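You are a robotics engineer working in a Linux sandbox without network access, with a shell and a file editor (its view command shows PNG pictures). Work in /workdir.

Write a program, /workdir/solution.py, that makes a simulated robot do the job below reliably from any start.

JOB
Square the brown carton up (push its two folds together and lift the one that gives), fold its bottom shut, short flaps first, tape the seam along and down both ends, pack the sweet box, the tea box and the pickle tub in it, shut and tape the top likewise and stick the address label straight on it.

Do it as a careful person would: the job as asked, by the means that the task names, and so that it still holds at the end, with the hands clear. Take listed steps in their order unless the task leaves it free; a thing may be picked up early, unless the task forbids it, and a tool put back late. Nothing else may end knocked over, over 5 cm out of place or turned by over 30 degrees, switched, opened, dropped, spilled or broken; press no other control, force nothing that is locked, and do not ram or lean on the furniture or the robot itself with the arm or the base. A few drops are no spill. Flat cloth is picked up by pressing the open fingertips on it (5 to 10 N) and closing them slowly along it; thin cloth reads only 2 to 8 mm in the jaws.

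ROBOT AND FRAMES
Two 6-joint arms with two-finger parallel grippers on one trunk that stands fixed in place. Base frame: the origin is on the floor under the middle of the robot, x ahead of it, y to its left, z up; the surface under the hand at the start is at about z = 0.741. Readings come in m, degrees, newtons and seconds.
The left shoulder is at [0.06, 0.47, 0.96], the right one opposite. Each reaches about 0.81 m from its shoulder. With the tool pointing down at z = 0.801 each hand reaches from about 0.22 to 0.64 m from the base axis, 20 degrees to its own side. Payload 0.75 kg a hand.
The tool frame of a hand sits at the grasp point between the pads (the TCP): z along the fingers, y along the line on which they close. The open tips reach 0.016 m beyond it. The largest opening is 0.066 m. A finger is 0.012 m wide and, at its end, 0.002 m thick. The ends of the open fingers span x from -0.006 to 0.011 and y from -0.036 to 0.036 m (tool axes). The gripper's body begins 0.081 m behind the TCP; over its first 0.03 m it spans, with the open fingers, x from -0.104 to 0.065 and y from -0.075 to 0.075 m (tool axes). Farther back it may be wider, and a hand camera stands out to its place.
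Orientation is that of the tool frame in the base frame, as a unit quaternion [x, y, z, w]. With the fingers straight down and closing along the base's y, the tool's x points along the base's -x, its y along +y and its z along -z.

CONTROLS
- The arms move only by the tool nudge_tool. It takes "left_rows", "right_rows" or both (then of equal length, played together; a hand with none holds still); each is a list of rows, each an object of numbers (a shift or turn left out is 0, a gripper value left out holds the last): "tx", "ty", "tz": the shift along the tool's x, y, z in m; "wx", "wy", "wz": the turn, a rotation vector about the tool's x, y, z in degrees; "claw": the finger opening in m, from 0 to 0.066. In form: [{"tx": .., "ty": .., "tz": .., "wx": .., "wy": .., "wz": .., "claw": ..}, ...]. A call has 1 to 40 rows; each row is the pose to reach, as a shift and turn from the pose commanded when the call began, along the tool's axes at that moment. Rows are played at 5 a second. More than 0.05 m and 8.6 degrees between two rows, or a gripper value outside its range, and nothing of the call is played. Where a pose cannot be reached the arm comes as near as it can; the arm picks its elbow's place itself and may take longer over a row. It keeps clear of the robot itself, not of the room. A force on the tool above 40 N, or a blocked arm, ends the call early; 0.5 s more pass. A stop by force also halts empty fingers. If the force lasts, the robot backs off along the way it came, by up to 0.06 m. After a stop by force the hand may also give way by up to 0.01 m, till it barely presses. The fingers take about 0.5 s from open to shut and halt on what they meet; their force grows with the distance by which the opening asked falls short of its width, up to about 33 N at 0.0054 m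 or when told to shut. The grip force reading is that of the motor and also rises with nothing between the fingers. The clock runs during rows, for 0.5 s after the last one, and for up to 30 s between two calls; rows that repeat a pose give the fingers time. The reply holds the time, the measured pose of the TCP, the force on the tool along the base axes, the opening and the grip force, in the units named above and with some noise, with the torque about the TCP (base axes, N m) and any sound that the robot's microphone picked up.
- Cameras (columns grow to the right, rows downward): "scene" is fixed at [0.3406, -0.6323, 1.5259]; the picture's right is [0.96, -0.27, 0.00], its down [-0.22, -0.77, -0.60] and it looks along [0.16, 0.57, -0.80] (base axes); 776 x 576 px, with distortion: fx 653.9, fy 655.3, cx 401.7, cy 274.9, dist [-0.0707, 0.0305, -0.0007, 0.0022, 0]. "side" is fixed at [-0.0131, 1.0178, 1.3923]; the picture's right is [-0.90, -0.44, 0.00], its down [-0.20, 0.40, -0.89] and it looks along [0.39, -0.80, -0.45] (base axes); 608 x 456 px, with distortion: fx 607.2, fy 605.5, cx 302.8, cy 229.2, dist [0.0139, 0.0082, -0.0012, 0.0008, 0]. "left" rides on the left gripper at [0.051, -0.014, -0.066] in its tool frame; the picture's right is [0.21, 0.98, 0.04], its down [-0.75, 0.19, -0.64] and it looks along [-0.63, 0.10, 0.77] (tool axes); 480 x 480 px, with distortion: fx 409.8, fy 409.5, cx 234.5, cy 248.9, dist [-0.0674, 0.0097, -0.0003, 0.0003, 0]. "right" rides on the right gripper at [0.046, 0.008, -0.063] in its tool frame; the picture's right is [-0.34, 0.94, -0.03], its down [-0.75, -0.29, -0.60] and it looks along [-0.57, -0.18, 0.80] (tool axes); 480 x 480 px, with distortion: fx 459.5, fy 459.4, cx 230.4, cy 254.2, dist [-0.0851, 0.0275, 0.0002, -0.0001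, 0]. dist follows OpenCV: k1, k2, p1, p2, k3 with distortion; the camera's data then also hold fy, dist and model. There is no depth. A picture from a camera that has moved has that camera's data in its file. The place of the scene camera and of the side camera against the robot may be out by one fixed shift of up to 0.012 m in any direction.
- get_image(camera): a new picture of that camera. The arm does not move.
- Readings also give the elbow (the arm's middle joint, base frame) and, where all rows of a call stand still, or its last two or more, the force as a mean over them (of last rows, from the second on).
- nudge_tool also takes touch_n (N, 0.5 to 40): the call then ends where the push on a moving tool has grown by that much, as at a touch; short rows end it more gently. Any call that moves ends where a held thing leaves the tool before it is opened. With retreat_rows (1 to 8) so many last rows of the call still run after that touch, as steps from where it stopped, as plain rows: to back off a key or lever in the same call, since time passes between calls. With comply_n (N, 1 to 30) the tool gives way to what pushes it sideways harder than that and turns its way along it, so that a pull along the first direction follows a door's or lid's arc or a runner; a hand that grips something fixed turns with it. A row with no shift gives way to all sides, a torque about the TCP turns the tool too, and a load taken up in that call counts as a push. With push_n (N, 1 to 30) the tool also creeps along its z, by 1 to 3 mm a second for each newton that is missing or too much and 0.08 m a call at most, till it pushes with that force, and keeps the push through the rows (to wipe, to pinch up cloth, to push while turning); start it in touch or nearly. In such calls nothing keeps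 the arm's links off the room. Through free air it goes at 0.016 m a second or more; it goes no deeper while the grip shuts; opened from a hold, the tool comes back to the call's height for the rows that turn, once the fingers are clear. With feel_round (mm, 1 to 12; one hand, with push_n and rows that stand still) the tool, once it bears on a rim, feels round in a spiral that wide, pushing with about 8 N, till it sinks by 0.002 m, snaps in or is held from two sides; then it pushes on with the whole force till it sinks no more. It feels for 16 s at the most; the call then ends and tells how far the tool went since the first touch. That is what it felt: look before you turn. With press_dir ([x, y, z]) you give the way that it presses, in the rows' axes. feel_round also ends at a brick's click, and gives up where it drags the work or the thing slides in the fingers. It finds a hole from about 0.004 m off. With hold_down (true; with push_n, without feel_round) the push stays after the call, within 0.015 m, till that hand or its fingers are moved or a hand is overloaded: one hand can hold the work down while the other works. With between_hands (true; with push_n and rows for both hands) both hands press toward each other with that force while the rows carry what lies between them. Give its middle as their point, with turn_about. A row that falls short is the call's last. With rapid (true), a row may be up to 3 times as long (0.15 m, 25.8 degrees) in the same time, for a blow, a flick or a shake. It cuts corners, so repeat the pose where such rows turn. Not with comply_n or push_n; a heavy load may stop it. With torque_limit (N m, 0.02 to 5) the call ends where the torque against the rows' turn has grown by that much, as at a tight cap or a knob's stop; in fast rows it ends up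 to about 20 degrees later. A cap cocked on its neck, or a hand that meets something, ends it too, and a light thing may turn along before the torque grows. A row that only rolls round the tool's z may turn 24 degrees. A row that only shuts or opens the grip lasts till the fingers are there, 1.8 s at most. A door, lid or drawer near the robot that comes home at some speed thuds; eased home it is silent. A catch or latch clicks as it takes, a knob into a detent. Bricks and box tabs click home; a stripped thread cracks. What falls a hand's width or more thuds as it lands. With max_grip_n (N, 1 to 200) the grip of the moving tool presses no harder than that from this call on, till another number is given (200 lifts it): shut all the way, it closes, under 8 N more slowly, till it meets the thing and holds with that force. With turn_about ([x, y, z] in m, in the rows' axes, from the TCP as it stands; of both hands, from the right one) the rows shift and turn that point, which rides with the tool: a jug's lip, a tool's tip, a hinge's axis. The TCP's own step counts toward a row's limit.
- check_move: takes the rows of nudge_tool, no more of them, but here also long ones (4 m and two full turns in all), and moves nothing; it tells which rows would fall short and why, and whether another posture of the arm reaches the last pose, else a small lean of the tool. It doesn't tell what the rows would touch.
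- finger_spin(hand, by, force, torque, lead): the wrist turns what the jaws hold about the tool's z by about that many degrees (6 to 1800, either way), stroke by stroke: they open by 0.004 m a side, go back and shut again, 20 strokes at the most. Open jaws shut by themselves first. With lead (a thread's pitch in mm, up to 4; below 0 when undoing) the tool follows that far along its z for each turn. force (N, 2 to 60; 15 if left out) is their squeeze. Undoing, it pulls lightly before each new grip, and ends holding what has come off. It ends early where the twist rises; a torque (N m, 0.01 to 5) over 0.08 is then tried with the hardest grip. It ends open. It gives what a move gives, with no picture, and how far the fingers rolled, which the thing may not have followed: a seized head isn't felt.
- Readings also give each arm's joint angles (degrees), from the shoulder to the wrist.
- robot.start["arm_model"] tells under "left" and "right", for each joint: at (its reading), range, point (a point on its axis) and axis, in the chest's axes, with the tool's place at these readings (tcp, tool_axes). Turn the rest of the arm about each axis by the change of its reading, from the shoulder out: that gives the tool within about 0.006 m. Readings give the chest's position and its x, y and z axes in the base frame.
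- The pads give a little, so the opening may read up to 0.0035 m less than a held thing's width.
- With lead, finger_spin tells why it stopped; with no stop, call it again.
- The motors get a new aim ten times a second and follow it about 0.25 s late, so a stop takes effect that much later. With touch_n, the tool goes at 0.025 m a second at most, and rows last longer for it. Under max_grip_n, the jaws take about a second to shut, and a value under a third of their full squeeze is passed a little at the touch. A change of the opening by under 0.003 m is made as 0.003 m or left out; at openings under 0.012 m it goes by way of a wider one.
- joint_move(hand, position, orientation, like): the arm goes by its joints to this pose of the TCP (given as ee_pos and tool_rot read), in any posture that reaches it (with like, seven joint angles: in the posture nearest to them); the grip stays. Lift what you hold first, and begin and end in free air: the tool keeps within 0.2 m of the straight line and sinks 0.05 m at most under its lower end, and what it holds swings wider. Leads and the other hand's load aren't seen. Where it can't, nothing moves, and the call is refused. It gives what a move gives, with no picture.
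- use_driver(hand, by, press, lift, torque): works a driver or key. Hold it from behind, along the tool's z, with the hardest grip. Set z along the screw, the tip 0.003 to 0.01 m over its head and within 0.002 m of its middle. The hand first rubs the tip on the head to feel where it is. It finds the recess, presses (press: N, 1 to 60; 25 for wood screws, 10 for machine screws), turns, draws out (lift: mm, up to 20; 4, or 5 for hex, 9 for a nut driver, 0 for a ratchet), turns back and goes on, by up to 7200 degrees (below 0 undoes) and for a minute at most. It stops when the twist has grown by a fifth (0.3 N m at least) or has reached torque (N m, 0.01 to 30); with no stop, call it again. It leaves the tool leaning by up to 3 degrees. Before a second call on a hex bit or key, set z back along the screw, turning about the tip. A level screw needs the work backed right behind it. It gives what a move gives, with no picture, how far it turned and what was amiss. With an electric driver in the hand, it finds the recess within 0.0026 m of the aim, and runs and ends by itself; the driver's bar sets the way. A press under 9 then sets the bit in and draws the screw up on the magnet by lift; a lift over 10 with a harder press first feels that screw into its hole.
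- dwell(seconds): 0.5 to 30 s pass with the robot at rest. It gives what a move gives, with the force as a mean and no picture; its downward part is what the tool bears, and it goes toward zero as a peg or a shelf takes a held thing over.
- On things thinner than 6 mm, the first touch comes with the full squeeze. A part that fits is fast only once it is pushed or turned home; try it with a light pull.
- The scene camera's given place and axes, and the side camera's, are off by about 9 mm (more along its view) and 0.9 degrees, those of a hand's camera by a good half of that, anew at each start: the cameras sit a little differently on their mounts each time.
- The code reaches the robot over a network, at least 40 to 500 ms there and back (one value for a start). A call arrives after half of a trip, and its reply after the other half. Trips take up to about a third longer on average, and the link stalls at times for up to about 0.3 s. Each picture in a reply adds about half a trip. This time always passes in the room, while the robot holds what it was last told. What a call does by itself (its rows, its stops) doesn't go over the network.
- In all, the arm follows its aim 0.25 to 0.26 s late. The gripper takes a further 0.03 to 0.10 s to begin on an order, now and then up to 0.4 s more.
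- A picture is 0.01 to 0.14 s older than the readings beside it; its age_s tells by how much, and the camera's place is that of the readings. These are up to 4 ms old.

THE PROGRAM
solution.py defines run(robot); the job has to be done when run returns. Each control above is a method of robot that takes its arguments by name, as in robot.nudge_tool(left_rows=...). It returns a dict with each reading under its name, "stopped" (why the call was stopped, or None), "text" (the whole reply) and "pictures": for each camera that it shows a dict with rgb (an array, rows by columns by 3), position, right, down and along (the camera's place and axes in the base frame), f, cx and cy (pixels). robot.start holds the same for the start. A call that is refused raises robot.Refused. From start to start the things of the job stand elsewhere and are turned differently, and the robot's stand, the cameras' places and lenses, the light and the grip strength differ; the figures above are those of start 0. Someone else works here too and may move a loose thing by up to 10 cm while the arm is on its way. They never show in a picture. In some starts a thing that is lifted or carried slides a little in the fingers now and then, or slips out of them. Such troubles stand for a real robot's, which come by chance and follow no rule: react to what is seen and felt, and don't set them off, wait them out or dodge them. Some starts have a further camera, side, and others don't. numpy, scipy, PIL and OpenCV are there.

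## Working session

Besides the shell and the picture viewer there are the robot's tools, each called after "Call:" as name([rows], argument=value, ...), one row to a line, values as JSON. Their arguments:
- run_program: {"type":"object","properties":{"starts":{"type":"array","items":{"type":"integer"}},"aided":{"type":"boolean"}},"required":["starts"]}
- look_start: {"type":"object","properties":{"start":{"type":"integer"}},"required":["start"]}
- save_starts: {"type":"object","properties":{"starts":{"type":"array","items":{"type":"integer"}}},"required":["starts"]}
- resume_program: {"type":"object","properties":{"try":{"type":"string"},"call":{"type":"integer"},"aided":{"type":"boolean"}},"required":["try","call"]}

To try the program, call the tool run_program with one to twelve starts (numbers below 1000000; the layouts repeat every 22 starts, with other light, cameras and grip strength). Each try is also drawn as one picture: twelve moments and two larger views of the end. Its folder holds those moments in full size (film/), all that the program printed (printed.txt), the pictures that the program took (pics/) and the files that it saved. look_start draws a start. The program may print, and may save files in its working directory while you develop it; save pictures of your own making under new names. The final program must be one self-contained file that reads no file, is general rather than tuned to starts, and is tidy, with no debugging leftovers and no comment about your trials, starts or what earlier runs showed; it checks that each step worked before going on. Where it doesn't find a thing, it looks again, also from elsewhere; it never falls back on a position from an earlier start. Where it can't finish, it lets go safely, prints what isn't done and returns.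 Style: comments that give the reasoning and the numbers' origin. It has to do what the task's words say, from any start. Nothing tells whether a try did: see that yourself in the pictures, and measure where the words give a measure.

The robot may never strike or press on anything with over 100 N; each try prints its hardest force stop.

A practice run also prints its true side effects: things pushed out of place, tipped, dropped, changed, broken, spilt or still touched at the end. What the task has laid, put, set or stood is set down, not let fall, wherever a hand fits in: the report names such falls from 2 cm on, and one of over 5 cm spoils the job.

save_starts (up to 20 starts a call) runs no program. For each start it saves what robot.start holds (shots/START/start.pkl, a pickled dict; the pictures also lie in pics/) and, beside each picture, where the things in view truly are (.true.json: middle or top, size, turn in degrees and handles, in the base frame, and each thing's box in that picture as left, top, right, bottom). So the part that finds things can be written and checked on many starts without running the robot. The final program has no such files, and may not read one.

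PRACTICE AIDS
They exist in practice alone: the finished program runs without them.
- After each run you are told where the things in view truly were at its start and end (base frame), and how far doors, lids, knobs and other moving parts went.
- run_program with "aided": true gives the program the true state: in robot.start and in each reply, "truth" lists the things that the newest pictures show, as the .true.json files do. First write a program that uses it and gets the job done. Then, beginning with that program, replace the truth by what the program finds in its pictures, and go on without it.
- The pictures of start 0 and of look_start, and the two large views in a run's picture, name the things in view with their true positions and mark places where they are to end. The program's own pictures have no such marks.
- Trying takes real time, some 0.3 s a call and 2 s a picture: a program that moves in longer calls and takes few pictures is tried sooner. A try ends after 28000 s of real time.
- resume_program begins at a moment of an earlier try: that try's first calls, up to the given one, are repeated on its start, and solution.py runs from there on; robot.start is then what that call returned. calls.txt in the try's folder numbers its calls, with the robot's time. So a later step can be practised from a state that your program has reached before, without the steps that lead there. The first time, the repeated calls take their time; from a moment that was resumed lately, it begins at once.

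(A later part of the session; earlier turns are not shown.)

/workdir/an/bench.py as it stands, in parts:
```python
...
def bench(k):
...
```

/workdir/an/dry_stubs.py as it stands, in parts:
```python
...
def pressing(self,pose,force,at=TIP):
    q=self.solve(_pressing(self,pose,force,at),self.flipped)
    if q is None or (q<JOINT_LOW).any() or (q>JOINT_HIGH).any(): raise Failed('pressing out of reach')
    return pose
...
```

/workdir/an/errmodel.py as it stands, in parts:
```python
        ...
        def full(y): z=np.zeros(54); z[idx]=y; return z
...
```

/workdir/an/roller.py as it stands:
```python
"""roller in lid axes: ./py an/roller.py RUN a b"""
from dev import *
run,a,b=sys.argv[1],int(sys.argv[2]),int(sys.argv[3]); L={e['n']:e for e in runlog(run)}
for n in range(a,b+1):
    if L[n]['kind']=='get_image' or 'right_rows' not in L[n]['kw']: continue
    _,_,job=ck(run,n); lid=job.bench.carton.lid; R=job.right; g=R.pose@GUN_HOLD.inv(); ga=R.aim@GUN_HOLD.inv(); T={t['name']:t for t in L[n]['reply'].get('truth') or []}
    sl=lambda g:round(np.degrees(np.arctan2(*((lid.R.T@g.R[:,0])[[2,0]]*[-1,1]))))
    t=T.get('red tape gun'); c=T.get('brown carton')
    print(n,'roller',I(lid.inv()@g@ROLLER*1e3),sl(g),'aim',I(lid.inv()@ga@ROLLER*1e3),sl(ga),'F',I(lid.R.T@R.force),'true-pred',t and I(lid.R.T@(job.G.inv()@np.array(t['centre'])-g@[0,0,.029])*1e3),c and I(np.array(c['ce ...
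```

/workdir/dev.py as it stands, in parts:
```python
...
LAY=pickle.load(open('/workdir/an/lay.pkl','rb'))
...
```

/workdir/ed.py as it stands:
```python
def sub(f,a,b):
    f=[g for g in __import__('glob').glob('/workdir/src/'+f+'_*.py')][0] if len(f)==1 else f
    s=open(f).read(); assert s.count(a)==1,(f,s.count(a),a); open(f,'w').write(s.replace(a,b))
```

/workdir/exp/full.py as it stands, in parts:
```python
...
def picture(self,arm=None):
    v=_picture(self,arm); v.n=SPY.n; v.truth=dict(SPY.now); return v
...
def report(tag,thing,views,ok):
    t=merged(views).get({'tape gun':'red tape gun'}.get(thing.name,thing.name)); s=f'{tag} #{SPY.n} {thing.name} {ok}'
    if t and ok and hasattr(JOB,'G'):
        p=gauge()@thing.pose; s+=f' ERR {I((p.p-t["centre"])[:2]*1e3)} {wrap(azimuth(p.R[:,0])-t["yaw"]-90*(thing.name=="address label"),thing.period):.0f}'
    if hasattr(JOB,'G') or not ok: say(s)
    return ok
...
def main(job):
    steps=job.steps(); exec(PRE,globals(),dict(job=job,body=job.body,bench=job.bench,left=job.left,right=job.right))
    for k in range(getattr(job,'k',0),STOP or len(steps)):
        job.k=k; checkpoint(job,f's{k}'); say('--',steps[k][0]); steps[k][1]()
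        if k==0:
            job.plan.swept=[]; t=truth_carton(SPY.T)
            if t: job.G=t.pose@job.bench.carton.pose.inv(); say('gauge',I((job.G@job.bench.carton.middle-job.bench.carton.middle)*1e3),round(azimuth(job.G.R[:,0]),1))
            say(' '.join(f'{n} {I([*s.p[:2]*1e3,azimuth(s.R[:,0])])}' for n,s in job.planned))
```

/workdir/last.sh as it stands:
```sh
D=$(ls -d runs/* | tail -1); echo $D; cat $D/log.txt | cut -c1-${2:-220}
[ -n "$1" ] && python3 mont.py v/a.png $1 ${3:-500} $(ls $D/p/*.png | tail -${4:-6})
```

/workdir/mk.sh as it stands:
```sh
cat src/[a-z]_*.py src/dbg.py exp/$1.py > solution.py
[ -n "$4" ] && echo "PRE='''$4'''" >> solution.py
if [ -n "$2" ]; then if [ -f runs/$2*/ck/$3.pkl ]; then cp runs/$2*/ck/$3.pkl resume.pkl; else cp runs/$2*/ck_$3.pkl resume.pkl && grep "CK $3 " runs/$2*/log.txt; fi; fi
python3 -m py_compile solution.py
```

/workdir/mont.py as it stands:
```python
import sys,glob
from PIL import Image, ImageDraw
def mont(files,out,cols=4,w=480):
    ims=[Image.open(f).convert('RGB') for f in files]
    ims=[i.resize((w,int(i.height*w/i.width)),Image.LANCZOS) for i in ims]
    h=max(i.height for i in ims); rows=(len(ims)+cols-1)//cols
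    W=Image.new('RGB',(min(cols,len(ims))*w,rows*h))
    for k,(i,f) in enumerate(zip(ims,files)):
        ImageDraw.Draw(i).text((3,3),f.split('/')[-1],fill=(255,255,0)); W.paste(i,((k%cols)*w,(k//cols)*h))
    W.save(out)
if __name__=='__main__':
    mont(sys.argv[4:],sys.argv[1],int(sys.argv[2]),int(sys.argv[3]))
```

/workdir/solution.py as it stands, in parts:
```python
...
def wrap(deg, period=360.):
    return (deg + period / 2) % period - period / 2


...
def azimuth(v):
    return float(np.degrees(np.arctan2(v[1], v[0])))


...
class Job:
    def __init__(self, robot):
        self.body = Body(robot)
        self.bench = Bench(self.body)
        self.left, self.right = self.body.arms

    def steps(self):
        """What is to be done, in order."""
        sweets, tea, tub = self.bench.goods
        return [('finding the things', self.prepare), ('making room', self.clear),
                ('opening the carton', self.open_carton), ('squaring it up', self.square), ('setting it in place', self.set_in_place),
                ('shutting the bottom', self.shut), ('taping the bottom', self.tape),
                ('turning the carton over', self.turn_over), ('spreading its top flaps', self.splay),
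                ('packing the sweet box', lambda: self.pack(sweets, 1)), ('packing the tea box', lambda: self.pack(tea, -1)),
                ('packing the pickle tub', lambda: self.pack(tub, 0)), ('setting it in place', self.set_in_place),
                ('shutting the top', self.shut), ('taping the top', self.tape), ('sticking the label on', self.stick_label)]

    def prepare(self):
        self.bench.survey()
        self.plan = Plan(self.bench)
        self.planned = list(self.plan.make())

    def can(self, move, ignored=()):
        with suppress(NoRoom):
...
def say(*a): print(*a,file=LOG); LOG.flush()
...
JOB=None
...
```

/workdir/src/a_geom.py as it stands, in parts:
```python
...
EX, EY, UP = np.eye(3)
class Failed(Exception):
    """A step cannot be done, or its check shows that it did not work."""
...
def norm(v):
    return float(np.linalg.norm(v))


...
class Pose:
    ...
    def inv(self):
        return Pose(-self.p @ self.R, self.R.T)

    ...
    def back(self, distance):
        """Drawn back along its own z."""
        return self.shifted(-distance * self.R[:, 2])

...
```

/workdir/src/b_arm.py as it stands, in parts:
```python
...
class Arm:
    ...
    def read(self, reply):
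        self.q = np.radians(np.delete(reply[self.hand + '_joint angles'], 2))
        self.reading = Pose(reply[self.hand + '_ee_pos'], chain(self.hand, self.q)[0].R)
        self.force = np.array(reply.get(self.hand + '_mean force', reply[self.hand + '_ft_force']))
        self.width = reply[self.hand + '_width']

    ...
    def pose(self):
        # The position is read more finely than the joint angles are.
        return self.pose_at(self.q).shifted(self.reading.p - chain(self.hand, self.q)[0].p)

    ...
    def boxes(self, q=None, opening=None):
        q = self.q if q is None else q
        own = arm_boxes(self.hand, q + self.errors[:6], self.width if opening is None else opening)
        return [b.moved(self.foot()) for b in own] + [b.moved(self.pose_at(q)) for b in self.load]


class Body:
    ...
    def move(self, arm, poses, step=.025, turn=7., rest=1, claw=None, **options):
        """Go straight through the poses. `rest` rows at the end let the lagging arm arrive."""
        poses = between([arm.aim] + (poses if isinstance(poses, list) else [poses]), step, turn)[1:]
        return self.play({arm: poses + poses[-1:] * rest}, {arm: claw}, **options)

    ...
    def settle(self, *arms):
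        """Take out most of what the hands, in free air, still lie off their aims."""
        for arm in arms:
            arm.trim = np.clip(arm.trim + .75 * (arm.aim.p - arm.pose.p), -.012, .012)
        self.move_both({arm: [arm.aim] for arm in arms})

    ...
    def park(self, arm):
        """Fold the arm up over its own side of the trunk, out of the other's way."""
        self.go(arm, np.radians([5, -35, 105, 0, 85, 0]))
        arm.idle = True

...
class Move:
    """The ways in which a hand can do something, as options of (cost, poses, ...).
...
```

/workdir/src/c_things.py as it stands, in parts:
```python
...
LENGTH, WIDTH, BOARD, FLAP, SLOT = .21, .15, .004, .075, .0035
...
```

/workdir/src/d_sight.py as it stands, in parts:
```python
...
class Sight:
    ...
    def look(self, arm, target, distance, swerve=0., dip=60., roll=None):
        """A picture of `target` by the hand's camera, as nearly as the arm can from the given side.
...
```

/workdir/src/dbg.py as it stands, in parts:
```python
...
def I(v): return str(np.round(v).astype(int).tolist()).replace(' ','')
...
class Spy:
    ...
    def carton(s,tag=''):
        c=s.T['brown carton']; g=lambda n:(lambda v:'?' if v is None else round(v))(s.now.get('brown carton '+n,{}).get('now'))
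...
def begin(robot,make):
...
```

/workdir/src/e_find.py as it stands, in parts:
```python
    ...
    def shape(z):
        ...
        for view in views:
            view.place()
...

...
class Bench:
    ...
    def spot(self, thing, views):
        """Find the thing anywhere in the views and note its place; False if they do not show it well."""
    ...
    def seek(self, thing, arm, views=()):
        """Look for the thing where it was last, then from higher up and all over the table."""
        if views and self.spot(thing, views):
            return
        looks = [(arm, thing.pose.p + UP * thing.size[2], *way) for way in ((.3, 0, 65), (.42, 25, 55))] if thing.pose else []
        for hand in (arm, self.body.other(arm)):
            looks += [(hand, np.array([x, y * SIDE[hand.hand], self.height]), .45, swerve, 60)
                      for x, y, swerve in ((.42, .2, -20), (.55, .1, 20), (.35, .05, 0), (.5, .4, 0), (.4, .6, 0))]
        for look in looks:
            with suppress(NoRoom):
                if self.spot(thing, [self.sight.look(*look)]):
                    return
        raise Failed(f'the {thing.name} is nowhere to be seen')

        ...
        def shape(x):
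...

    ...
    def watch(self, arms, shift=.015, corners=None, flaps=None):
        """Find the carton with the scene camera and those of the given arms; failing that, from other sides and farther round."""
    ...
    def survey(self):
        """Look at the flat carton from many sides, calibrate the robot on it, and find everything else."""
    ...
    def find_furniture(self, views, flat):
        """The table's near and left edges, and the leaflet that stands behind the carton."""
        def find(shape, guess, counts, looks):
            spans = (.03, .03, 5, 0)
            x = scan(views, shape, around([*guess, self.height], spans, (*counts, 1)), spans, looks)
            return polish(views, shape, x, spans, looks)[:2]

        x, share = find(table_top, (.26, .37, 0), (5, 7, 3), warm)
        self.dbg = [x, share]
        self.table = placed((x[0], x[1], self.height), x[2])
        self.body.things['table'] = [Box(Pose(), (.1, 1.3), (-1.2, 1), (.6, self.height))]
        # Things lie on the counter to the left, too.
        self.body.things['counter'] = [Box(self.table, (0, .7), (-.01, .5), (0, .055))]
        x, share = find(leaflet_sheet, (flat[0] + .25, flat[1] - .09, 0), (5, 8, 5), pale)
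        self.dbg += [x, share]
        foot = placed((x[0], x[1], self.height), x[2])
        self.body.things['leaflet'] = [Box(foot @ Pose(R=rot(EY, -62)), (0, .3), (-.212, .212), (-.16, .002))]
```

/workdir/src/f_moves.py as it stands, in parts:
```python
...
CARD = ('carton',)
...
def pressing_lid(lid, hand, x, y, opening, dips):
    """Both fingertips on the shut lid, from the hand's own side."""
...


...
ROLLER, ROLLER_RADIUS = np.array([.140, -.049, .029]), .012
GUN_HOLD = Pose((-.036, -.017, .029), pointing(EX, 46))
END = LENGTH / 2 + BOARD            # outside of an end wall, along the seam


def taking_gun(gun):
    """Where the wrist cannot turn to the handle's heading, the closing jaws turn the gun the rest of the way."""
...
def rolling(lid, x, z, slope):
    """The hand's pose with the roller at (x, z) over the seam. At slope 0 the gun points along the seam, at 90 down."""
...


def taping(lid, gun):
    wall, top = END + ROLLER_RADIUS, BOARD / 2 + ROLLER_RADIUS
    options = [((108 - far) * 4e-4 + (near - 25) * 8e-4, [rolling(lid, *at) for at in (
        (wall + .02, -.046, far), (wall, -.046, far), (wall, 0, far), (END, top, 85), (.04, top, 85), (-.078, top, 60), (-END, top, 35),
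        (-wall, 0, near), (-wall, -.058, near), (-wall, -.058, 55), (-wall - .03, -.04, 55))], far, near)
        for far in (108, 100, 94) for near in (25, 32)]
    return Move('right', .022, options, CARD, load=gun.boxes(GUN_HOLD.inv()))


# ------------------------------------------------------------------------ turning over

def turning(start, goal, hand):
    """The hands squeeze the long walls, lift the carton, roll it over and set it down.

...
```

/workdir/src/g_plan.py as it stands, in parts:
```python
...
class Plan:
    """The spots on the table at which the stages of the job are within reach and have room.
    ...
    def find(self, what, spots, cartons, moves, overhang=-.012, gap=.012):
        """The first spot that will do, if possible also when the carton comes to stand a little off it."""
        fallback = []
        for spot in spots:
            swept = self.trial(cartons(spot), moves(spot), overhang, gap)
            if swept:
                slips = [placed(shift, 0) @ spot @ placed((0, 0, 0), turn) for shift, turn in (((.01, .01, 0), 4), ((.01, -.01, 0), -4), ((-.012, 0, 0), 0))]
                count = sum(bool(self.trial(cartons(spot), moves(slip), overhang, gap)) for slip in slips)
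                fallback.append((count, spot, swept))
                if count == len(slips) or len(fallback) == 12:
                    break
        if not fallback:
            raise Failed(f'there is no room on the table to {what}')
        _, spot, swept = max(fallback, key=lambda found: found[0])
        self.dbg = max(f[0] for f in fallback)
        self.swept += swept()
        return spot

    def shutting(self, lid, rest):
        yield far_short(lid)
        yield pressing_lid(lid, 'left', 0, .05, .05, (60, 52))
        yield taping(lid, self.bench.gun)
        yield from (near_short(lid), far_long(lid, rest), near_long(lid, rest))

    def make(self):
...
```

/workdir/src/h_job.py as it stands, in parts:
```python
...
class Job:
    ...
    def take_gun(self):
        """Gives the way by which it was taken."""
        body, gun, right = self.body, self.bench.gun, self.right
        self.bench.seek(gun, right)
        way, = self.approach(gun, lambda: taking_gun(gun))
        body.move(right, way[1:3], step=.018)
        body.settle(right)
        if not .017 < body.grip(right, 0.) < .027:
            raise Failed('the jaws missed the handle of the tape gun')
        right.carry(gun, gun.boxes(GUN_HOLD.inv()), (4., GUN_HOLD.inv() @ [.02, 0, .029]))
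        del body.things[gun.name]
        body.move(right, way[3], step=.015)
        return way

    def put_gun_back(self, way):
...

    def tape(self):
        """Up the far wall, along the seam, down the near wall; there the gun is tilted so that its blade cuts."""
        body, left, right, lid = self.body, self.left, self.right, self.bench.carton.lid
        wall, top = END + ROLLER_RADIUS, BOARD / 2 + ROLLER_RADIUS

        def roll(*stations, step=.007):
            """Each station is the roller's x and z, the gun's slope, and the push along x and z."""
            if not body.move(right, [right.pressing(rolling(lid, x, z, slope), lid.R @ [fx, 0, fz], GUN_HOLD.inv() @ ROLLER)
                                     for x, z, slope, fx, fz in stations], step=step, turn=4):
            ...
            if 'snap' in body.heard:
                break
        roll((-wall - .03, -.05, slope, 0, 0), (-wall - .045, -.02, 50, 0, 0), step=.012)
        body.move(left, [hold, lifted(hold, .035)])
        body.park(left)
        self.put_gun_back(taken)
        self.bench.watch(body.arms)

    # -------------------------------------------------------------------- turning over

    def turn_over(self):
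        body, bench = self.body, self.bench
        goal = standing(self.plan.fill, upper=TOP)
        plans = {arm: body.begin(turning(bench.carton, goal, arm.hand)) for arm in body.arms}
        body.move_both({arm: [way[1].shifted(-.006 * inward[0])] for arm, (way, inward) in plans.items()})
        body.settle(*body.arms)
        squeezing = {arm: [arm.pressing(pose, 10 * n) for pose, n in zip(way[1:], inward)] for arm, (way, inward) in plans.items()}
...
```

```bash
cd /workdir && python3 - <<'EOF'
from ed import sub
s=open('src/h_job.py').read(); a=s.index('    def tape(self)'); b=s.index('    # -------------------------------------------------------------------- turning over')
s=s[:a]+'''    def roll(self, *stations, step=.007):
        """Each station is the roller's x and z over the seam, the gun's slope, and the push along x and z. Gives where the roller is."""
        right, lid, roller = self.right, self.bench.carton.lid, GUN_HOLD.inv() @ ROLLER
        if not self.body.move(right, [right.pressing(rolling(lid, x, z, slope), lid.R @ [fx, 0, fz], roller)
                                      for x, z, slope, fx, fz in stations], step=step, turn=4):
            raise Failed('the tape gun was stopped')
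        at = lid.inv() @ right.pose @ roller
        if norm(at[::2] - stations[-1][:2]) > .035:
            raise Failed('the tape gun has caught on something')
        return at

    def tape(self):
        """Up the far wall, along the seam, down the near wall; there the gun is tilted so that its blade cuts.

        The tape takes hold under about 10 N, and unrolling it takes about 4 N.
        """
        body, left, right, lid, roll = self.body, self.left, self.right, self.bench.carton.lid, self.roll
        taken = self.take_gun()
        _, far, near = body.begin(taping(lid, self.bench.gun), .02, alone=True)
        body.settle(right)
        for push in (10, 13, 15):
            body.heard = ''
            roll((WALL, -TAIL, far, 0, 0), (WALL, -TAIL, far, -push, 0), step=.005)
            roll((WALL, -.006, far, -push, 4), step=.005)
            if 'rip' in body.heard:
                break
            roll((WALL + .015, -.006, far, 0, 0), (WALL + .015, -TAIL, far, 0, 0))
        else:
            raise Failed('the tape does not take hold')
        # The roller has to be clear of the edge before it goes on, or it would push the carton along.
        short = ROOF + .002 - roll((WALL, .002, far, -5, 4), (WALL - .002, ROOF + .005, 90, -2, 4))[2]
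        over = ROOF + .005 + max(short, 0)
        roll((WALL - .002, over, 90, -2, 4), (END - .008, over, 85, -4, 2), (END - .016, ROOF, 85, -4, -7), (.04, ROOF, 85, -4, -8))
        # That much tape holds the flaps. The left hand makes way and holds the carton from the side.
        roll((.04, ROOF, 85, 0, -10))
        body.move(left, [left.pose, left.pose.back(.08)], step=.015)
        (above, hold), = body.begin(steadying(lid), .015)
        body.move(left, [hold, left.pressing(hold, -18 * UP)], step=.01)
        roll((.03, ROOF, 85, -4, -8), (-.078, ROOF, 60, -4, -8), (-END, ROOF, 38, -4, -5))
        short = roll((-WALL, ROOF, 30, -4, 0), (-WALL - .004, .006, near, -3, -1))[0] + WALL
        over = WALL + .004 + max(short, 0)
        roll((-over, .006, near, -3, -1), (-over, -.008, near, 0, -4), (-WALL, -.014, near, 10, -3), (-WALL, -TAIL - .01, near, 10, -3), step=.005)
        body.heard = ''
        for slope in (45, 53, 60, 66):
            roll((-WALL, -TAIL - .01, slope, 10, -3))
            if 'snap' in body.heard:
                break
        else:
            raise Failed('the tape is not cut')
        roll((-WALL - .03, -TAIL, slope, 0, 0), (-WALL - .045, -.02, 50, 0, 0), step=.012)
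        body.move(left, [hold, above])
        body.park(left)
        self.put_gun_back(taken)
        self.bench.watch(body.arms)

'''+s[b:]
open('src/h_job.py','w').write(s)
sub('h',"        self.bench.seek(gun, right)\n","")
sub('f',"END = LENGTH / 2 + BOARD            # outside of an end wall, along the seam\n","""END = LENGTH / 2 + BOARD            # outside of an end wall, along the seam
WALL, ROOF = END + ROLLER_RADIUS, BOARD / 2 + ROLLER_RADIUS     # the roller's middle when it runs on an end wall, and on the lid
TAIL = .048                         # the leaflet shows the tape about 5 cm down the ends
""")
s=open('src/f_moves.py').read(); a=s.index('def taping('); b=s.index('# ------------------------------------------------------------------------ turning over')
s=s[:a]+'''def taping(lid, gun):
    options = [((108 - far) * 4e-4 + (near - 25) * 8e-4, [rolling(lid, *at) for at in (
        (WALL + .02, -TAIL, far), (WALL, -TAIL, far), (WALL, 0, far), (END, ROOF, 85), (.04, ROOF, 85), (-.078, ROOF, 60), (-END, ROOF, 38),
        (-WALL, 0, near), (-WALL, -TAIL - .01, near), (-WALL, -TAIL - .01, 55), (-WALL - .03, -.04, 55))], far, near)
        for far in (108, 100, 94) for near in (25, 32)]
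    return Move('right', .022, options, CARD, load=gun.boxes(GUN_HOLD.inv()))


def steadying(lid):
    return pressing_lid(lid, 'left', 0, .055, .05, (52, 45))


'''+s[b:]
open('src/f_moves.py','w').write(s)
sub('g',"yield pressing_lid(lid, 'left', 0, .05, .05, (60, 52))","yield steadying(lid)")
sub('e',"""        if views and self.spot(thing, views):
            return
        looks""","""        if views and self.spot(thing, views):
            return
        views = []
        looks""")
sub('e',"""                if self.spot(thing, [self.sight.look(*look)]):
                    return""","""                views = [self.sight.look(*look), *views[:1]]
                if self.spot(thing, views + [self.sight.picture()]):
                    return""")
EOF
sh mk.sh full 055 178 "job.k=6; job.watch_flaps([right],90,90,90,90)"; ./py an/dry.py 0 -c
```

```text
0 OK 0 45 50 68 19 80 85 47 28 31 31 31 15 84 89 56 | t=759 n=336 cpu=5
```

Call:
resume_program(try="055_start0", call=178, aided=true)

```text
start 0: the program ran to its end; ended at 398 s after 33 calls; force stops 0; side effects: parcel back bottom is still touched; parcel gun is still touched; picture: runs/057_start0/film.png
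truly, at the start (base frame, m): brown carton middle [0.477, -0.1, 0.743], turned -93.0 degrees; sweet box middle [0.367, 0.255, 0.76], turned -28.0 degrees; brown carton inside top [0.432, -0.098, 0.82], turned -93.0 degrees; tea box middle [0.37, 0.083, 0.762], turned 177.0 degrees; pickle tub middle [0.48, 0.294, 0.761], turned -135.0 degrees; address label middle [0.605, 0.148, 0.816], turned -93.0 degrees; brown carton left bottom flap middle [0.394, -0.066, 0.75], turned to 0.0 degrees (shut 90.0, open 0.0); brown carton front bottom flap middle [0.388, -0.096, 0.743], turned to 0.0 degrees (shut 90.0, open 0.0); brown carton back bottom flap middle [0.38, -0.245, 0.752], turned to 0.0 degrees (shut 90.0, open 0.0); brown carton left wall middle [0.478, -0.07, 0.75], turned to 2.0 degrees (shut 90.0, open 0.0); brown carton right bottom flap middle [0.383, -0.276, 0.746], turned to -0.0 degrees (shut 90.0, open 0.0); brown carton back wall middle [0.469, -0.25, 0.752], turned to 178.0 degrees (shut 90.0, open 0.0); brown carton right wall middle [0.467, -0.28, 0.746], turned to 2.0 degrees (shut 90.0, open 0.0); brown carton left top flap middle [0.563, -0.075, 0.75], turned to 0.0 degrees (shut 90.0, open 0.0); brown carton front top flap middle [0.566, -0.105, 0.743], turned to 0.0 degrees (shut 90.0, open 0.0); brown carton back top flap middle [0.558, -0.255, 0.752], turned to 0.0 degrees (shut 90.0, open 0.0)
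truly, at the end (base frame, m): brown carton middle [0.405, -0.169, 0.868], turned -27.0 degrees; sweet box middle [0.608, 0.319, 0.76], turned 165.0 degrees; brown carton inside top [0.44, -0.1, 0.912], turned -27.0 degrees; tea box middle [0.383, 0.329, 0.762], turned -134.0 degrees; pickle tub middle [0.48, 0.294, 0.761], turned -135.0 degrees; address label middle [0.605, 0.148, 0.816], turned -93.0 degrees; brown carton back bottom flap middle [0.459, -0.066, 0.918], turned to 90.3 degrees (shut 90.0, open 0.0); red tape gun middle [0.315, -0.026, 1.007], turned -28.0 degrees; brown carton back wall middle [0.476, -0.032, 0.868], turned to 90.4 degrees (shut 90.0, open 0.0); brown carton left bottom flap middle [0.38, -0.069, 0.914], turned to 90.0 degrees (shut 90.0, open 0.0); brown carton right bottom flap middle [0.502, -0.132, 0.914], turned to 90.0 degrees (shut 90.0, open 0.0); brown carton front bottom flap middle [0.423, -0.135, 0.918], turned to 90.3 degrees (shut 90.0, open 0.0); brown carton left wall middle [0.346, -0.051, 0.868], turned to 89.6 degrees (shut 90.0, open 0.0); brown carton right wall middle [0.536, -0.15, 0.868], turned to 89.6 degrees (shut 90.0, open 0.0); brown carton back top flap middle [0.477, -0.031, 0.779], turned to -2.9 degrees (shut 90.0, open 0.0); brown carton left top flap middle [0.345, -0.051, 0.783], turned to -1.3 degrees (shut 90.0, open 0.0)
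truly, parts that move: brown carton left bottom flap turns from 90 (shut) to 0 (open) degrees: 0 at the start, 0 to 90 on the way, 90 at the end; brown carton front bottom flap turns from 90 (shut) to 0 (open) degrees: 0 at the start, 0 to 90.3 on the way, 90.3 at the end; brown carton back bottom flap turns from 90 (shut) to 0 (open) degrees: 0 at the start, 0 to 90.3 on the way, 90.3 at the end; brown carton left wall turns from 90 (shut) to 0 (open) degrees: 2 at the start, 2 to 89.8 on the way, 89.6 at the end; brown carton right bottom flap turns from 90 (shut) to 0 (open) degrees: -0 at the start, -0 to 90 on the way, 90 at the end; brown carton back wall turns from 90 (shut) to 0 (open) degrees: 178 at the start, 90.2 to 178 on the way, 90.4 at the end; brown carton right wall turns from 90 (shut) to 0 (open) degrees: 2 at the start, 2 to 89.8 on the way, 89.6 at the end; brown carton left top flap turns from 90 (shut) to 0 (open) degrees: 0 at the start, -1.3 to 0 on the way, -1.3 at the end
```

```bash
cd /workdir && sh last.sh; ./py an/roller.py 057 188 210
```

```text
runs/057_start0
track #181 v2 0s share 0.52 moved [2,1,-5] -0 corner 90 flaps [] | ERR [0,1,-2] -0.1 true corner 90 tilt 0 flaps []
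== CK s6 #181 t=327.8
-- taping the bottom
confirm #184 tape gun True ERR [2,0] -0
REFUSED joint_move it found no way there; nothing moved
TEXT 195 ['heard: rip, rip']
TEXT 197 ['heard: rip, rip, rip']
TEXT 203 ['heard: rip, rip, rip, rip, rip']
TEXT 206 ['heard: rip']
EXC 210 Failed('the tape is not cut') tape | ["raise Failed('the tape is not cut')"] 
real 107
188 roller [325,-285,-86] 1 aim [325,-287,-84] 0 F [5,0,-9] true-pred [-1,0,2] [408,-162,868] 
193 roller [140,1,-46] 100 aim [141,0,-48] 100 F [1,1,-2] true-pred [-1,-3,0] [408,-163,868] 
194 roller [106,4,-53] 101 aim [76,18,-47] 103 F [6,-2,-7] true-pred [2,-3,0] [408,-163,868] 
195 roller [106,10,0] 100 aim [75,22,7] 103 F [2,-4,-8] true-pred [1,-3,0] [407,-163,868] rip, rip
196 roller [112,6,22] 91 aim [109,7,29] 90 F [9,10,1] true-pred [-1,-2,-2] [407,-164,868] 
197 roller [31,7,20] 86 aim [20,-2,-5] 87 F [5,4,10] true-pred [-1,-2,-3] [407,-164,868] rip, rip, rip
198 roller [35,6,20] 85 aim [39,-9,-10] 86 F [-1,3,10] true-pred [-2,-2,-3] [407,-164,868] 
203 roller [-101,1,9] 46 aim [-115,-4,-5] 48 F [2,1,4] true-pred [-2,-2,2] [405,-168,868] rip, rip, rip, rip, rip
204 roller [-127,-2,-1] 40 aim [-127,-3,0] 40 F [2,-3,-4] true-pred [-1,-3,-1] [405,-168,868] 
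205 roller [-134,2,3] 26 aim [-135,0,3] 26 F [2,-1,-3] true-pred [-2,-2,-1] [405,-168,868] 
206 roller [-113,-1,-68] 26 aim [-88,-10,-64] 24 F [-7,-2,0] true-pred [-2,-2,-4] [405,-168,868] rip
207 roller [-111,-1,-63] 44 aim [-85,-8,-61] 43 F [-9,6,-4] true-pred [-2,-2,-5] [405,-169,868] 
208 roller [-118,2,-59] 52 aim [-83,-8,-61] 51 F [-11,5,-1] true-pred [-3,-2,-5] [405,-169,868] 
209 roller [-124,5,-56] 59 aim [-81,-8,-61] 58 F [-13,3,1] true-pred [-3,-3,-5] [405,-169,868] 
210 roller [-127,6,-51] 65 aim [-80,-9,-62] 63 F [-12,1,2] true-pred [-3,-3,-5] [405,-169,868] 
```

```bash
cd /workdir && grep -n "snap" -B9 -A2 exp/e2[3-6].py | cut -c1-230 | tail -32; grep -n "heard\|slip" exp/e24.py exp/e25.py | head; python3 mont.py v/a.png 2 700 $(ls runs/057_start0/film/* | tail -1) ; python3 -c "
import cv2; a=cv2.imread('runs/057_start0/film.png'); print(a.shape); cv2.imwrite('v/a.png',a[int(a.shape[0]*.55):])"
```

```text
(1000, 1280, 3)
```

View /workdir/v/a.png

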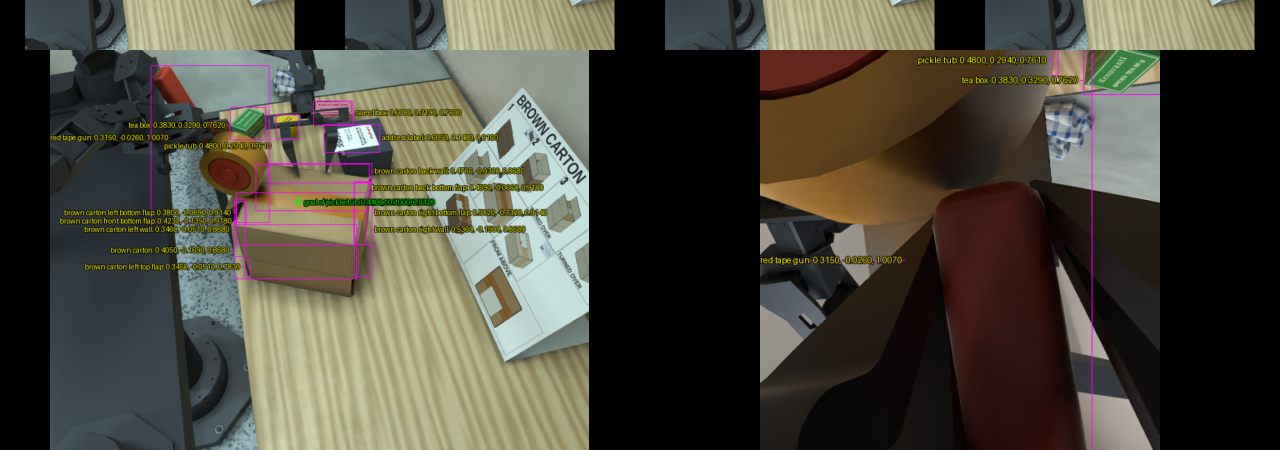

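```bash
cd /workdir && ls runs/039*/p runs/040*/p | tr '\n' ' '; python3 mont.py v/a.png 4 420 $(ls runs/039*/p/*.png | tail -4)
```

```text
runs/039_start0/p: 188_left.png 191_right.png 194_scene.png  runs/040_start0/p: 145_scene.png 146_side.png 
```

View /workdir/v/a.png

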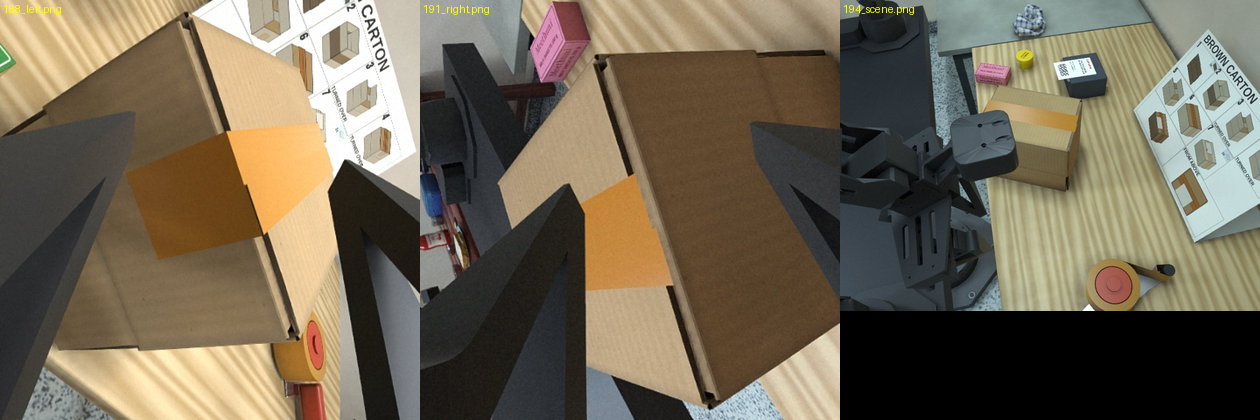

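```bash
cd /workdir
python3 - <<'EOF'
from ed import sub
sub('h',"(-WALL, -.014, near, 10, -3), (-WALL, -TAIL - .01, near, 10, -3), step=.005)","(-WALL, -.014, near, 10, -2), (-WALL, .004 - TAIL, near, 10, -1), step=.005)")
sub('h',"""        for slope in (45, 53, 60, 66):
            roll((-WALL, -TAIL - .01, slope, 10, -3))""","""        for higher, slope in ((.004, 46), (.004, 54), (.006, 60), (.013, 54), (.015, 64), (.02, 70)):
            roll((-WALL, higher - TAIL, slope, 10, -1))""")
sub('h',"roll((-WALL - .03, -TAIL, slope, 0, 0)","roll((-WALL - .03, higher - TAIL, slope, 0, 0)")
sub('f',"(-WALL, -TAIL - .01, near), (-WALL, -TAIL - .01, 55)","(-WALL, -TAIL, near), (-WALL, -TAIL, 55)")
EOF
sh mk.sh full 055 178 "job.k=6; job.watch_flaps([right],90,90,90,90)"
```

```text
(no output)
```

Call:
resume_program(try="055_start0", call=178, aided=true)

```text
start 0: the program ran to its end; ended at 828 s after 248 calls; force stops 0; side effects: none; picture: runs/058_start0/film.png
truly, at the start (base frame, m): brown carton middle [0.477, -0.1, 0.743], turned -93.0 degrees; sweet box middle [0.367, 0.255, 0.76], turned -28.0 degrees; brown carton inside top [0.432, -0.098, 0.82], turned -93.0 degrees; tea box middle [0.37, 0.083, 0.762], turned 177.0 degrees; pickle tub middle [0.48, 0.294, 0.761], turned -135.0 degrees; address label middle [0.605, 0.148, 0.816], turned -93.0 degrees; brown carton left bottom flap middle [0.394, -0.066, 0.75], turned to 0.0 degrees (shut 90.0, open 0.0); brown carton front bottom flap middle [0.388, -0.096, 0.743], turned to 0.0 degrees (shut 90.0, open 0.0); brown carton back bottom flap middle [0.38, -0.245, 0.752], turned to 0.0 degrees (shut 90.0, open 0.0); brown carton left wall middle [0.478, -0.07, 0.75],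 turned to 2.0 degrees (shut 90.0, open 0.0); brown carton right bottom flap middle [0.383, -0.276, 0.746], turned to -0.0 degrees (shut 90.0, open 0.0); brown carton back wall middle [0.469, -0.25, 0.752], turned to 178.0 degrees (shut 90.0, open 0.0); brown carton right wall middle [0.467, -0.28, 0.746], turned to 2.0 degrees (shut 90.0, open 0.0); brown carton left top flap middle [0.563, -0.075, 0.75], turned to 0.0 degrees (shut 90.0, open 0.0); brown carton front top flap middle [0.566, -0.105, 0.743], turned to 0.0 degrees (shut 90.0, open 0.0); brown carton back top flap middle [0.558, -0.255, 0.752], turned to 0.0 degrees (shut 90.0, open 0.0)
truly, at the end (base frame, m): brown carton middle [0.398, -0.11, 0.794], turned 155.0 degrees; sweet box middle [0.488, -0.088, 0.767], turned 66.0 degrees; tea box middle [0.357, -0.031, 0.769], turned -113.0 degrees; pickle tub middle [0.422, -0.063, 0.765], turned -161.0 degrees; address label middle [0.445, -0.012, 0.846], turned -115.0 degrees; red tape gun middle [0.48, -0.492, 0.77], turned 20.0 degrees
truly, parts that move: brown carton left bottom flap turns from 90 (shut) to 0 (open) degrees: 0 at the start, 0 to 90 on the way, 89.7 at the end; brown carton front bottom flap turns from 90 (shut) to 0 (open) degrees: 0 at the start, 0 to 90.4 on the way, 90 at the end; brown carton back bottom flap turns from 90 (shut) to 0 (open) degrees: 0 at the start, 0 to 90.3 on the way, 90 at the end; brown carton left wall turns from 90 (shut) to 0 (open) degrees: 2 at the start, 2 to 89.8 on the way, 89.5 at the end; brown carton right bottom flap turns from 90 (shut) to 0 (open) degrees: -0 at the start, -0 to 90 on the way, 89.7 at the end; brown carton back wall turns from 90 (shut) to 0 (open) degrees: 178 at the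 start, 90.2 to 178 on the way, 90.5 at the end; brown carton right wall turns from 90 (shut) to 0 (open) degrees: 2 at the start, 2 to 89.8 on the way, 89.5 at the end; brown carton left top flap turns from 90 (shut) to 0 (open) degrees: 0 at the start, -1.3 to 118.2 on the way, 90 at the end
```

```bash
cd /workdir && sh last.sh
```

```text
runs/058_start0
track #181 v2 0s share 0.52 moved [2,1,-5] -0 corner 90 flaps [] | ERR [0,1,-2] -0.1 true corner 90 tilt 0 flaps []
== CK s6 #181 t=327.8
-- taping the bottom
confirm #184 tape gun True ERR [2,0] 0
REFUSED joint_move it found no way there; nothing moved
TEXT 195 ['heard: rip, rip']
TEXT 196 ['heard: rip']
TEXT 197 ['heard: rip, rip, rip']
TEXT 202 ['heard: rip, rip, rip, rip']
TEXT 205 ['heard: rip']
TEXT 206 ['heard: snap']
track #224 v3 0s share 0.54 moved [-1,-4,2] -0 corner 90 flaps [] | ERR [1,2,-1] -0.3 true corner 90 tilt 0 flaps []
== CK s7 #224 t=423.9
-- turning the carton over
track #243 v3 0s share 0.55 moved [1,2,1] 0 corner 90 flaps [] | ERR [1,1,1] 0.3 true corner 90 tilt 0 flaps []
== CK s8 #243 t=468.2
-- spreading its top flaps
track #258 v3 0s share 0.68 moved [-3,-1,-1] -0 corner 90 flaps [-46,-48] | ERR [0,0,0] -0.1 true corner 90 tilt 0 flaps [-45,-46]
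== CK s9 #258 t=497.8
-- packing the sweet box
confirm #260 sweet box True ERR [0,0] -0
== CK s10 #274 t=527.2
-- packing the tea box
confirm #277 tea box True ERR [-2,0] -0
== CK s11 #290 t=555.0
-- packing the pickle tub
confirm #293 pickle tub True ERR [0,1] -14
== CK s12 #306 t=581.9
-- setting it in place
== CK s13 #314 t=594.4
-- shutting the top
track #320 v3 0s share 0.70 moved [-1,3,0] 1 corner 90 flaps [1,-3,-45,-47] | ERR [1,0,0] -0.0 true corner 90 tilt 0 flaps [0,-1,-45,-46]
track #337 v2 0s share 0.51 moved [-2,0,-1] -0 corner 90 flaps [-45,-47] | ERR [1,1,-1] -0.2 true corner 90 tilt 0 flaps [nan,-46]
track #347 v2 0s share 0.55 moved [0,-9,3] -1 corner 90 flaps [-46] | ERR [0,-3,2] -0.4 true corner 90 tilt 0 flaps [-46]
track #358 v2 0s share 0.59 moved [0,3,-1] 1 corner 90 flaps [] | ERR [0,-1,1] 0.8 true corner 90 tilt 0 flaps []
== CK s14 #358 t=679.3
-- taping the top
confirm #361 tape gun True ERR [2,-1] -0
TEXT 369 ['heard: rip']
TEXT 370 ['heard: snap, rip, rip']
TEXT 372 ['heard: rip, rip']
TEXT 377 ['heard: rip, rip, rip, rip, rip, rip']
TEXT 380 ['heard: rip, snap, rip']
TEXT 381 ['heard: snap']
track #399 v3 0s share 0.52 moved [1,2,-1] -1 corner 90 flaps [] | ERR [0,1,0] -0.0 true corner 90 tilt 0 flaps []
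== CK s15 #399 t=771.5
-- sticking the label on
spot #402 address label True ERR [-1,1] -0
real 685
```

```bash
cd /workdir
D=runs/058_start0; ls $D/p | tail -8 | tr '\n' ' '; ./py an/roller.py 058 364 382; python3 mont.py v/a.png 4 420 $D/p/22[0-4]* $(ls $D/p/39*) $D/p/401* $(ls $D/film/* | tail -1)
```

```text
357_right.png 358_scene.png 361_right.png 395_left.png 398_right.png 399_scene.png 401_left.png 402_scene.png 364 roller [363,-327,-75] 0 aim [361,-327,-75] 0 F [-1,-2,1] true-pred [-2,1,0] [398,-110,794] 
365 roller [344,-340,-19] 1 aim [347,-342,-13] 0 F [3,1,-9] true-pred [-2,0,1] [398,-110,794] 
368 roller [150,-6,-47] 108 aim [141,0,-48] 108 F [-4,-2,-3] true-pred [-1,-2,0] [398,-110,794] 
369 roller [114,1,-50] 109 aim [73,17,-47] 111 F [8,1,-5] true-pred [0,-2,-1] [398,-110,794] rip
370 roller [107,5,-2] 109 aim [72,22,7] 111 F [3,-2,-8] true-pred [2,-2,-1] [398,-110,794] snap, rip, rip
371 roller [116,2,22] 91 aim [110,8,30] 90 F [8,8,-3] true-pred [-2,0,-1] [398,-110,794] 
372 roller [40,2,17] 86 aim [18,-4,-7] 87 F [5,3,8] true-pred [-2,-1,-2] [398,-110,794] rip, rip
373 roller [44,1,16] 85 aim [37,-11,-11] 86 F [-1,0,8] true-pred [-2,0,-2] [398,-110,794] 
377 roller [-97,-5,7] 46 aim [-116,-5,-5] 48 F [3,-4,3] true-pred [-2,-1,2] [398,-110,794] rip, rip, rip, rip, rip, rip
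378 roller [-121,-6,1] 40 aim [-127,-4,0] 40 F [2,-3,-2] true-pred [-2,0,-1] [398,-110,794] 
379 roller [-133,-2,-1] 33 aim [-137,0,3] 33 F [-1,1,-2] true-pred [-2,-1,-1] [398,-110,794] 
380 roller [-106,-6,-50] 32 aim [-83,-8,-45] 31 F [-8,-1,0] true-pred [-2,-1,-6] [398,-110,794] rip, snap, rip
381 roller [-105,-4,-48] 45 aim [-80,-7,-44] 44 F [-10,6,-4] true-pred [-2,-1,-5] [399,-110,794] snap
382 roller [-157,-6,-28] 50 aim [-166,0,-20] 50 F [0,1,-8] true-pred [-2,-1,-6] [399,-110,794] 
```

View /workdir/v/a.png

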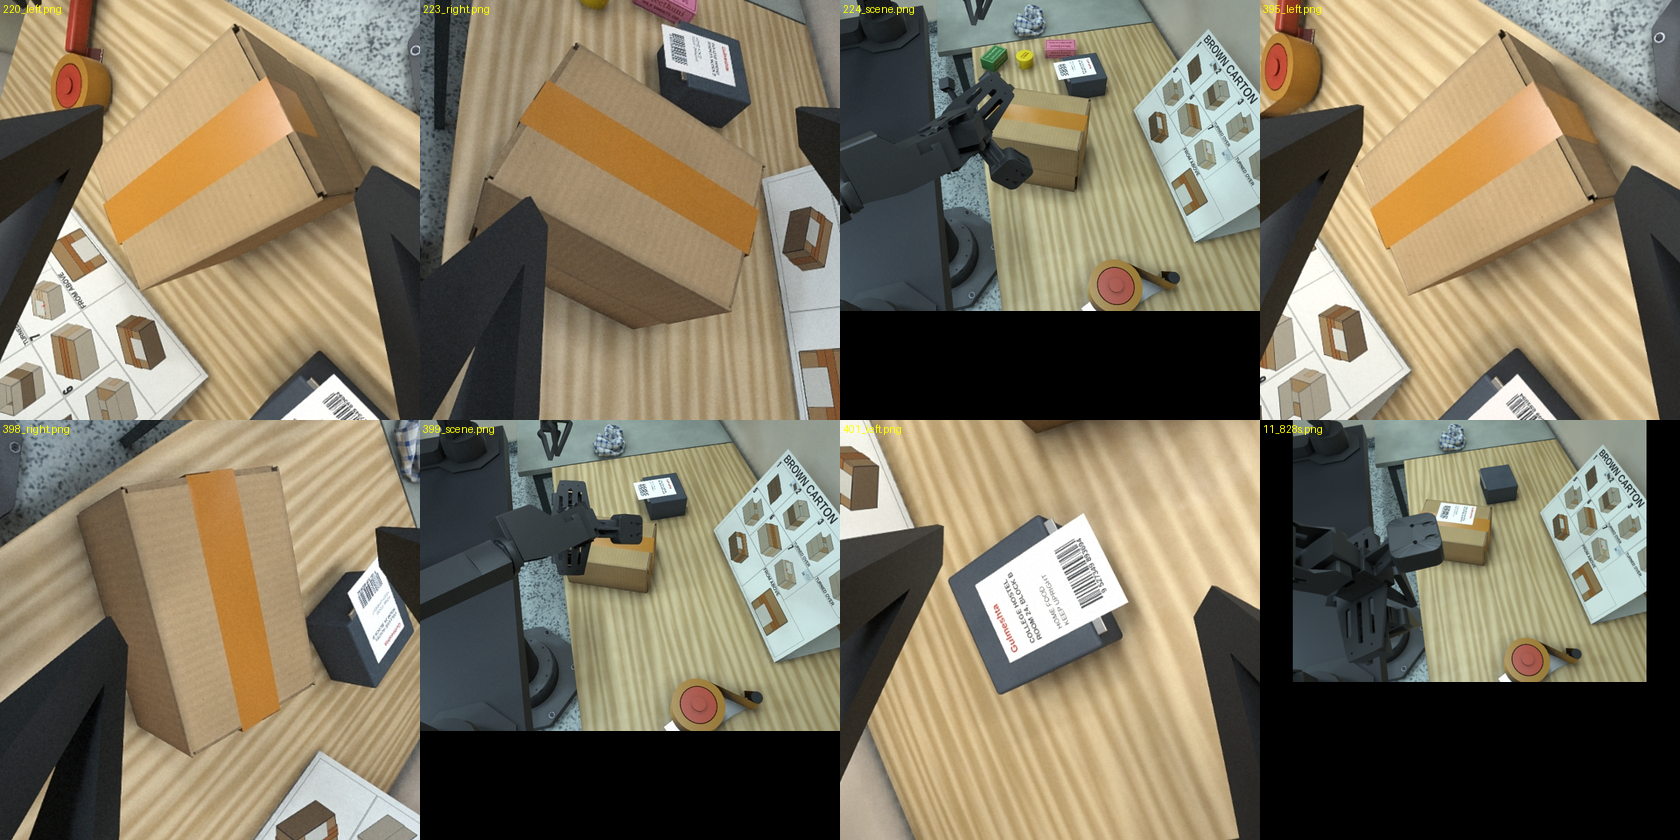

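```bash
cd /workdir && ./py - <<'EOF'
from dev import *
from an.bench import FURN,FIX
for k in range(22):
    T=LAY[k]; f=lambda n:I([*np.array(T[n]['centre'][:2])*1e3,T[n]['yaw']]) if n in T else '-'
    print(k,'C',f('brown carton'),'gun',f('red tape gun'),'label',f('address label'),'tab',I(np.array(FIX.get(k,FURN[k][1])[:3])*[1e3,1e3,1]),'leaf',I(FURN[k][2][:3]*[1e3,1e3,1]))
EOF
```

```text
0 C [477,-100,-93] gun - label [605,148,-93] tab [315,436,-3] leaf [736,-208,-3]
1 C [397,-95,-72] gun [517,-527,-16] label [512,143,-92] tab [199,388,5] leaf [637,-177,8]
2 C [401,-193,-75] gun [582,-557,46] label [532,28,-98] tab [211,312,7] leaf [702,-203,-1]
3 C [405,-103,-92] gun [422,-436,18] label [646,107,-111] tab [291,449,-6] leaf [654,-268,-2]
4 C [538,-137,-122] gun - label [533,231,-112] tab [327,374,-2] leaf [761,-189,0]
5 C [460,-73,-63] gun - label [635,130,-61] tab [279,436,1] leaf [734,-213,8]
6 C [528,-147,-73] gun - label [582,144,-110] tab [200,322,10] leaf [732,-258,5]
7 C [360,-242,-69] gun [435,-594,2] label [506,92,-59] tab [200,250,0] leaf [618,-370,3]
8 C [351,-248,-106] gun [296,-709,-58] label [539,-70,-96] tab [272,246,-14] leaf [480,-394,-9]
9 C [508,-109,-87] gun - label [644,199,-82] tab [304,402,4] leaf [697,-175,-4]
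10 C [440,-124,-70] gun [681,-444,75] label [652,166,-78] tab [255,389,11] leaf [832,-209,13]
11 C [301,-249,-80] gun [311,-605,-43] label [588,-56,-94] tab [270,280,-14] leaf [591,-374,-19]
12 C [521,-136,-100] gun - label [617,140,-81] tab [336,445,-1] leaf [751,-242,5]
13 C [505,-108,-94] gun [514,-504,11] label [638,138,-94] tab [350,427,-4] leaf [762,-219,-4]
14 C [468,-73,-71] gun - label [572,173,-74] tab [215,364,5] leaf [702,-127,7]
15 C [351,-146,-84] gun [432,-483,13] label [486,125,-105] tab [267,367,-3] leaf [660,-171,-11]
16 C [504,-144,-103] gun [645,-498,-3] label [514,153,-80] tab [170,319,13] leaf [681,-136,15]
17 C [452,-67,-89] gun - label [585,188,-82] tab [225,481,5] leaf [683,-110,10]
18 C [460,-62,-84] gun [444,-412,59] label [587,162,-79] tab [269,451,-2] leaf [682,-229,-7]
19 C [456,-63,-60] gun - label [572,173,-80] tab [215,395,10] leaf [752,-135,8]
20 C [361,-283,-121] gun [370,-640,4] label [550,-24,-84] tab [318,277,-10] leaf [606,-404,-9]
21 C [412,-101,-104] gun - label [586,118,-104] tab [330,380,-12] leaf [647,-257,-14]
```

```bash
cd /workdir && python3 - <<'EOF'
from ed import sub
sub('h',"[('finding the things', self.prepare), ('making room', self.clear),","[('finding the things', self.bench.survey), ('planning where to work', self.plan.make), ('making room', self.clear),")
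sub('h',"""    def prepare(self):
        self.bench.survey()
        self.plan = Plan(self.bench)
        self.planned = list(self.plan.make())

""","")
sub('h',"        self.left, self.right = self.body.arms\n","        self.plan = Plan(self.bench)\n        self.left, self.right = self.body.arms\n")
import re
s=open('src/g_plan.py').read(); s=re.sub(r"        yield '\w+', self\.\w+\n","",s); s=s.replace("        self.dbg = max(f[0] for f in fallback)\n",""); open('src/g_plan.py','w').write(s)
s=open('src/e_find.py').read(); s=re.sub(r"        self\.dbg .*\n","",s).replace("x, share = find(","x = find(").replace("x, spans, looks)[:2]","x, spans, looks)[0]"); open('src/e_find.py','w').write(s)
sub('exp/full.py',"            job.plan.swept=[]; t=","            t=")
sub('exp/full.py',"""            say(' '.join(f'{n} {I([*s.p[:2]*1e3,azimuth(s.R[:,0])])}' for n,s in job.planned))""",
"""            class V: truth=SPY.T
            for g in(*job.bench.goods,job.bench.gun,job.bench.label): report('survey',g,[V],True)
        if k==1: job.plan.swept=[]; say(' '.join(f'{n} {I([*s.p[:2]*1e3,azimuth(s.R[:,0])])}' for n,s in vars(job.plan).items() if isinstance(s,Pose)))""")
sub('exp/full.py',"""    if hasattr(JOB,'G') or not ok: say(s)""","""        if norm((p.p-t["centre"])[:2])<.004 and (thing.period<90 or abs(wrap(azimuth(p.R[:,0])-t["yaw"]-90*(thing.name=="address label"),thing.period))<3): return ok
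    if hasattr(JOB,'G') or not ok: say(s)""")
EOF
sh mk.sh full; echo "STOP=1
_main=main
def main(job): _main(job); job.k=1; checkpoint(job,'s1')" >> solution.py
```

```text
(no output)
```

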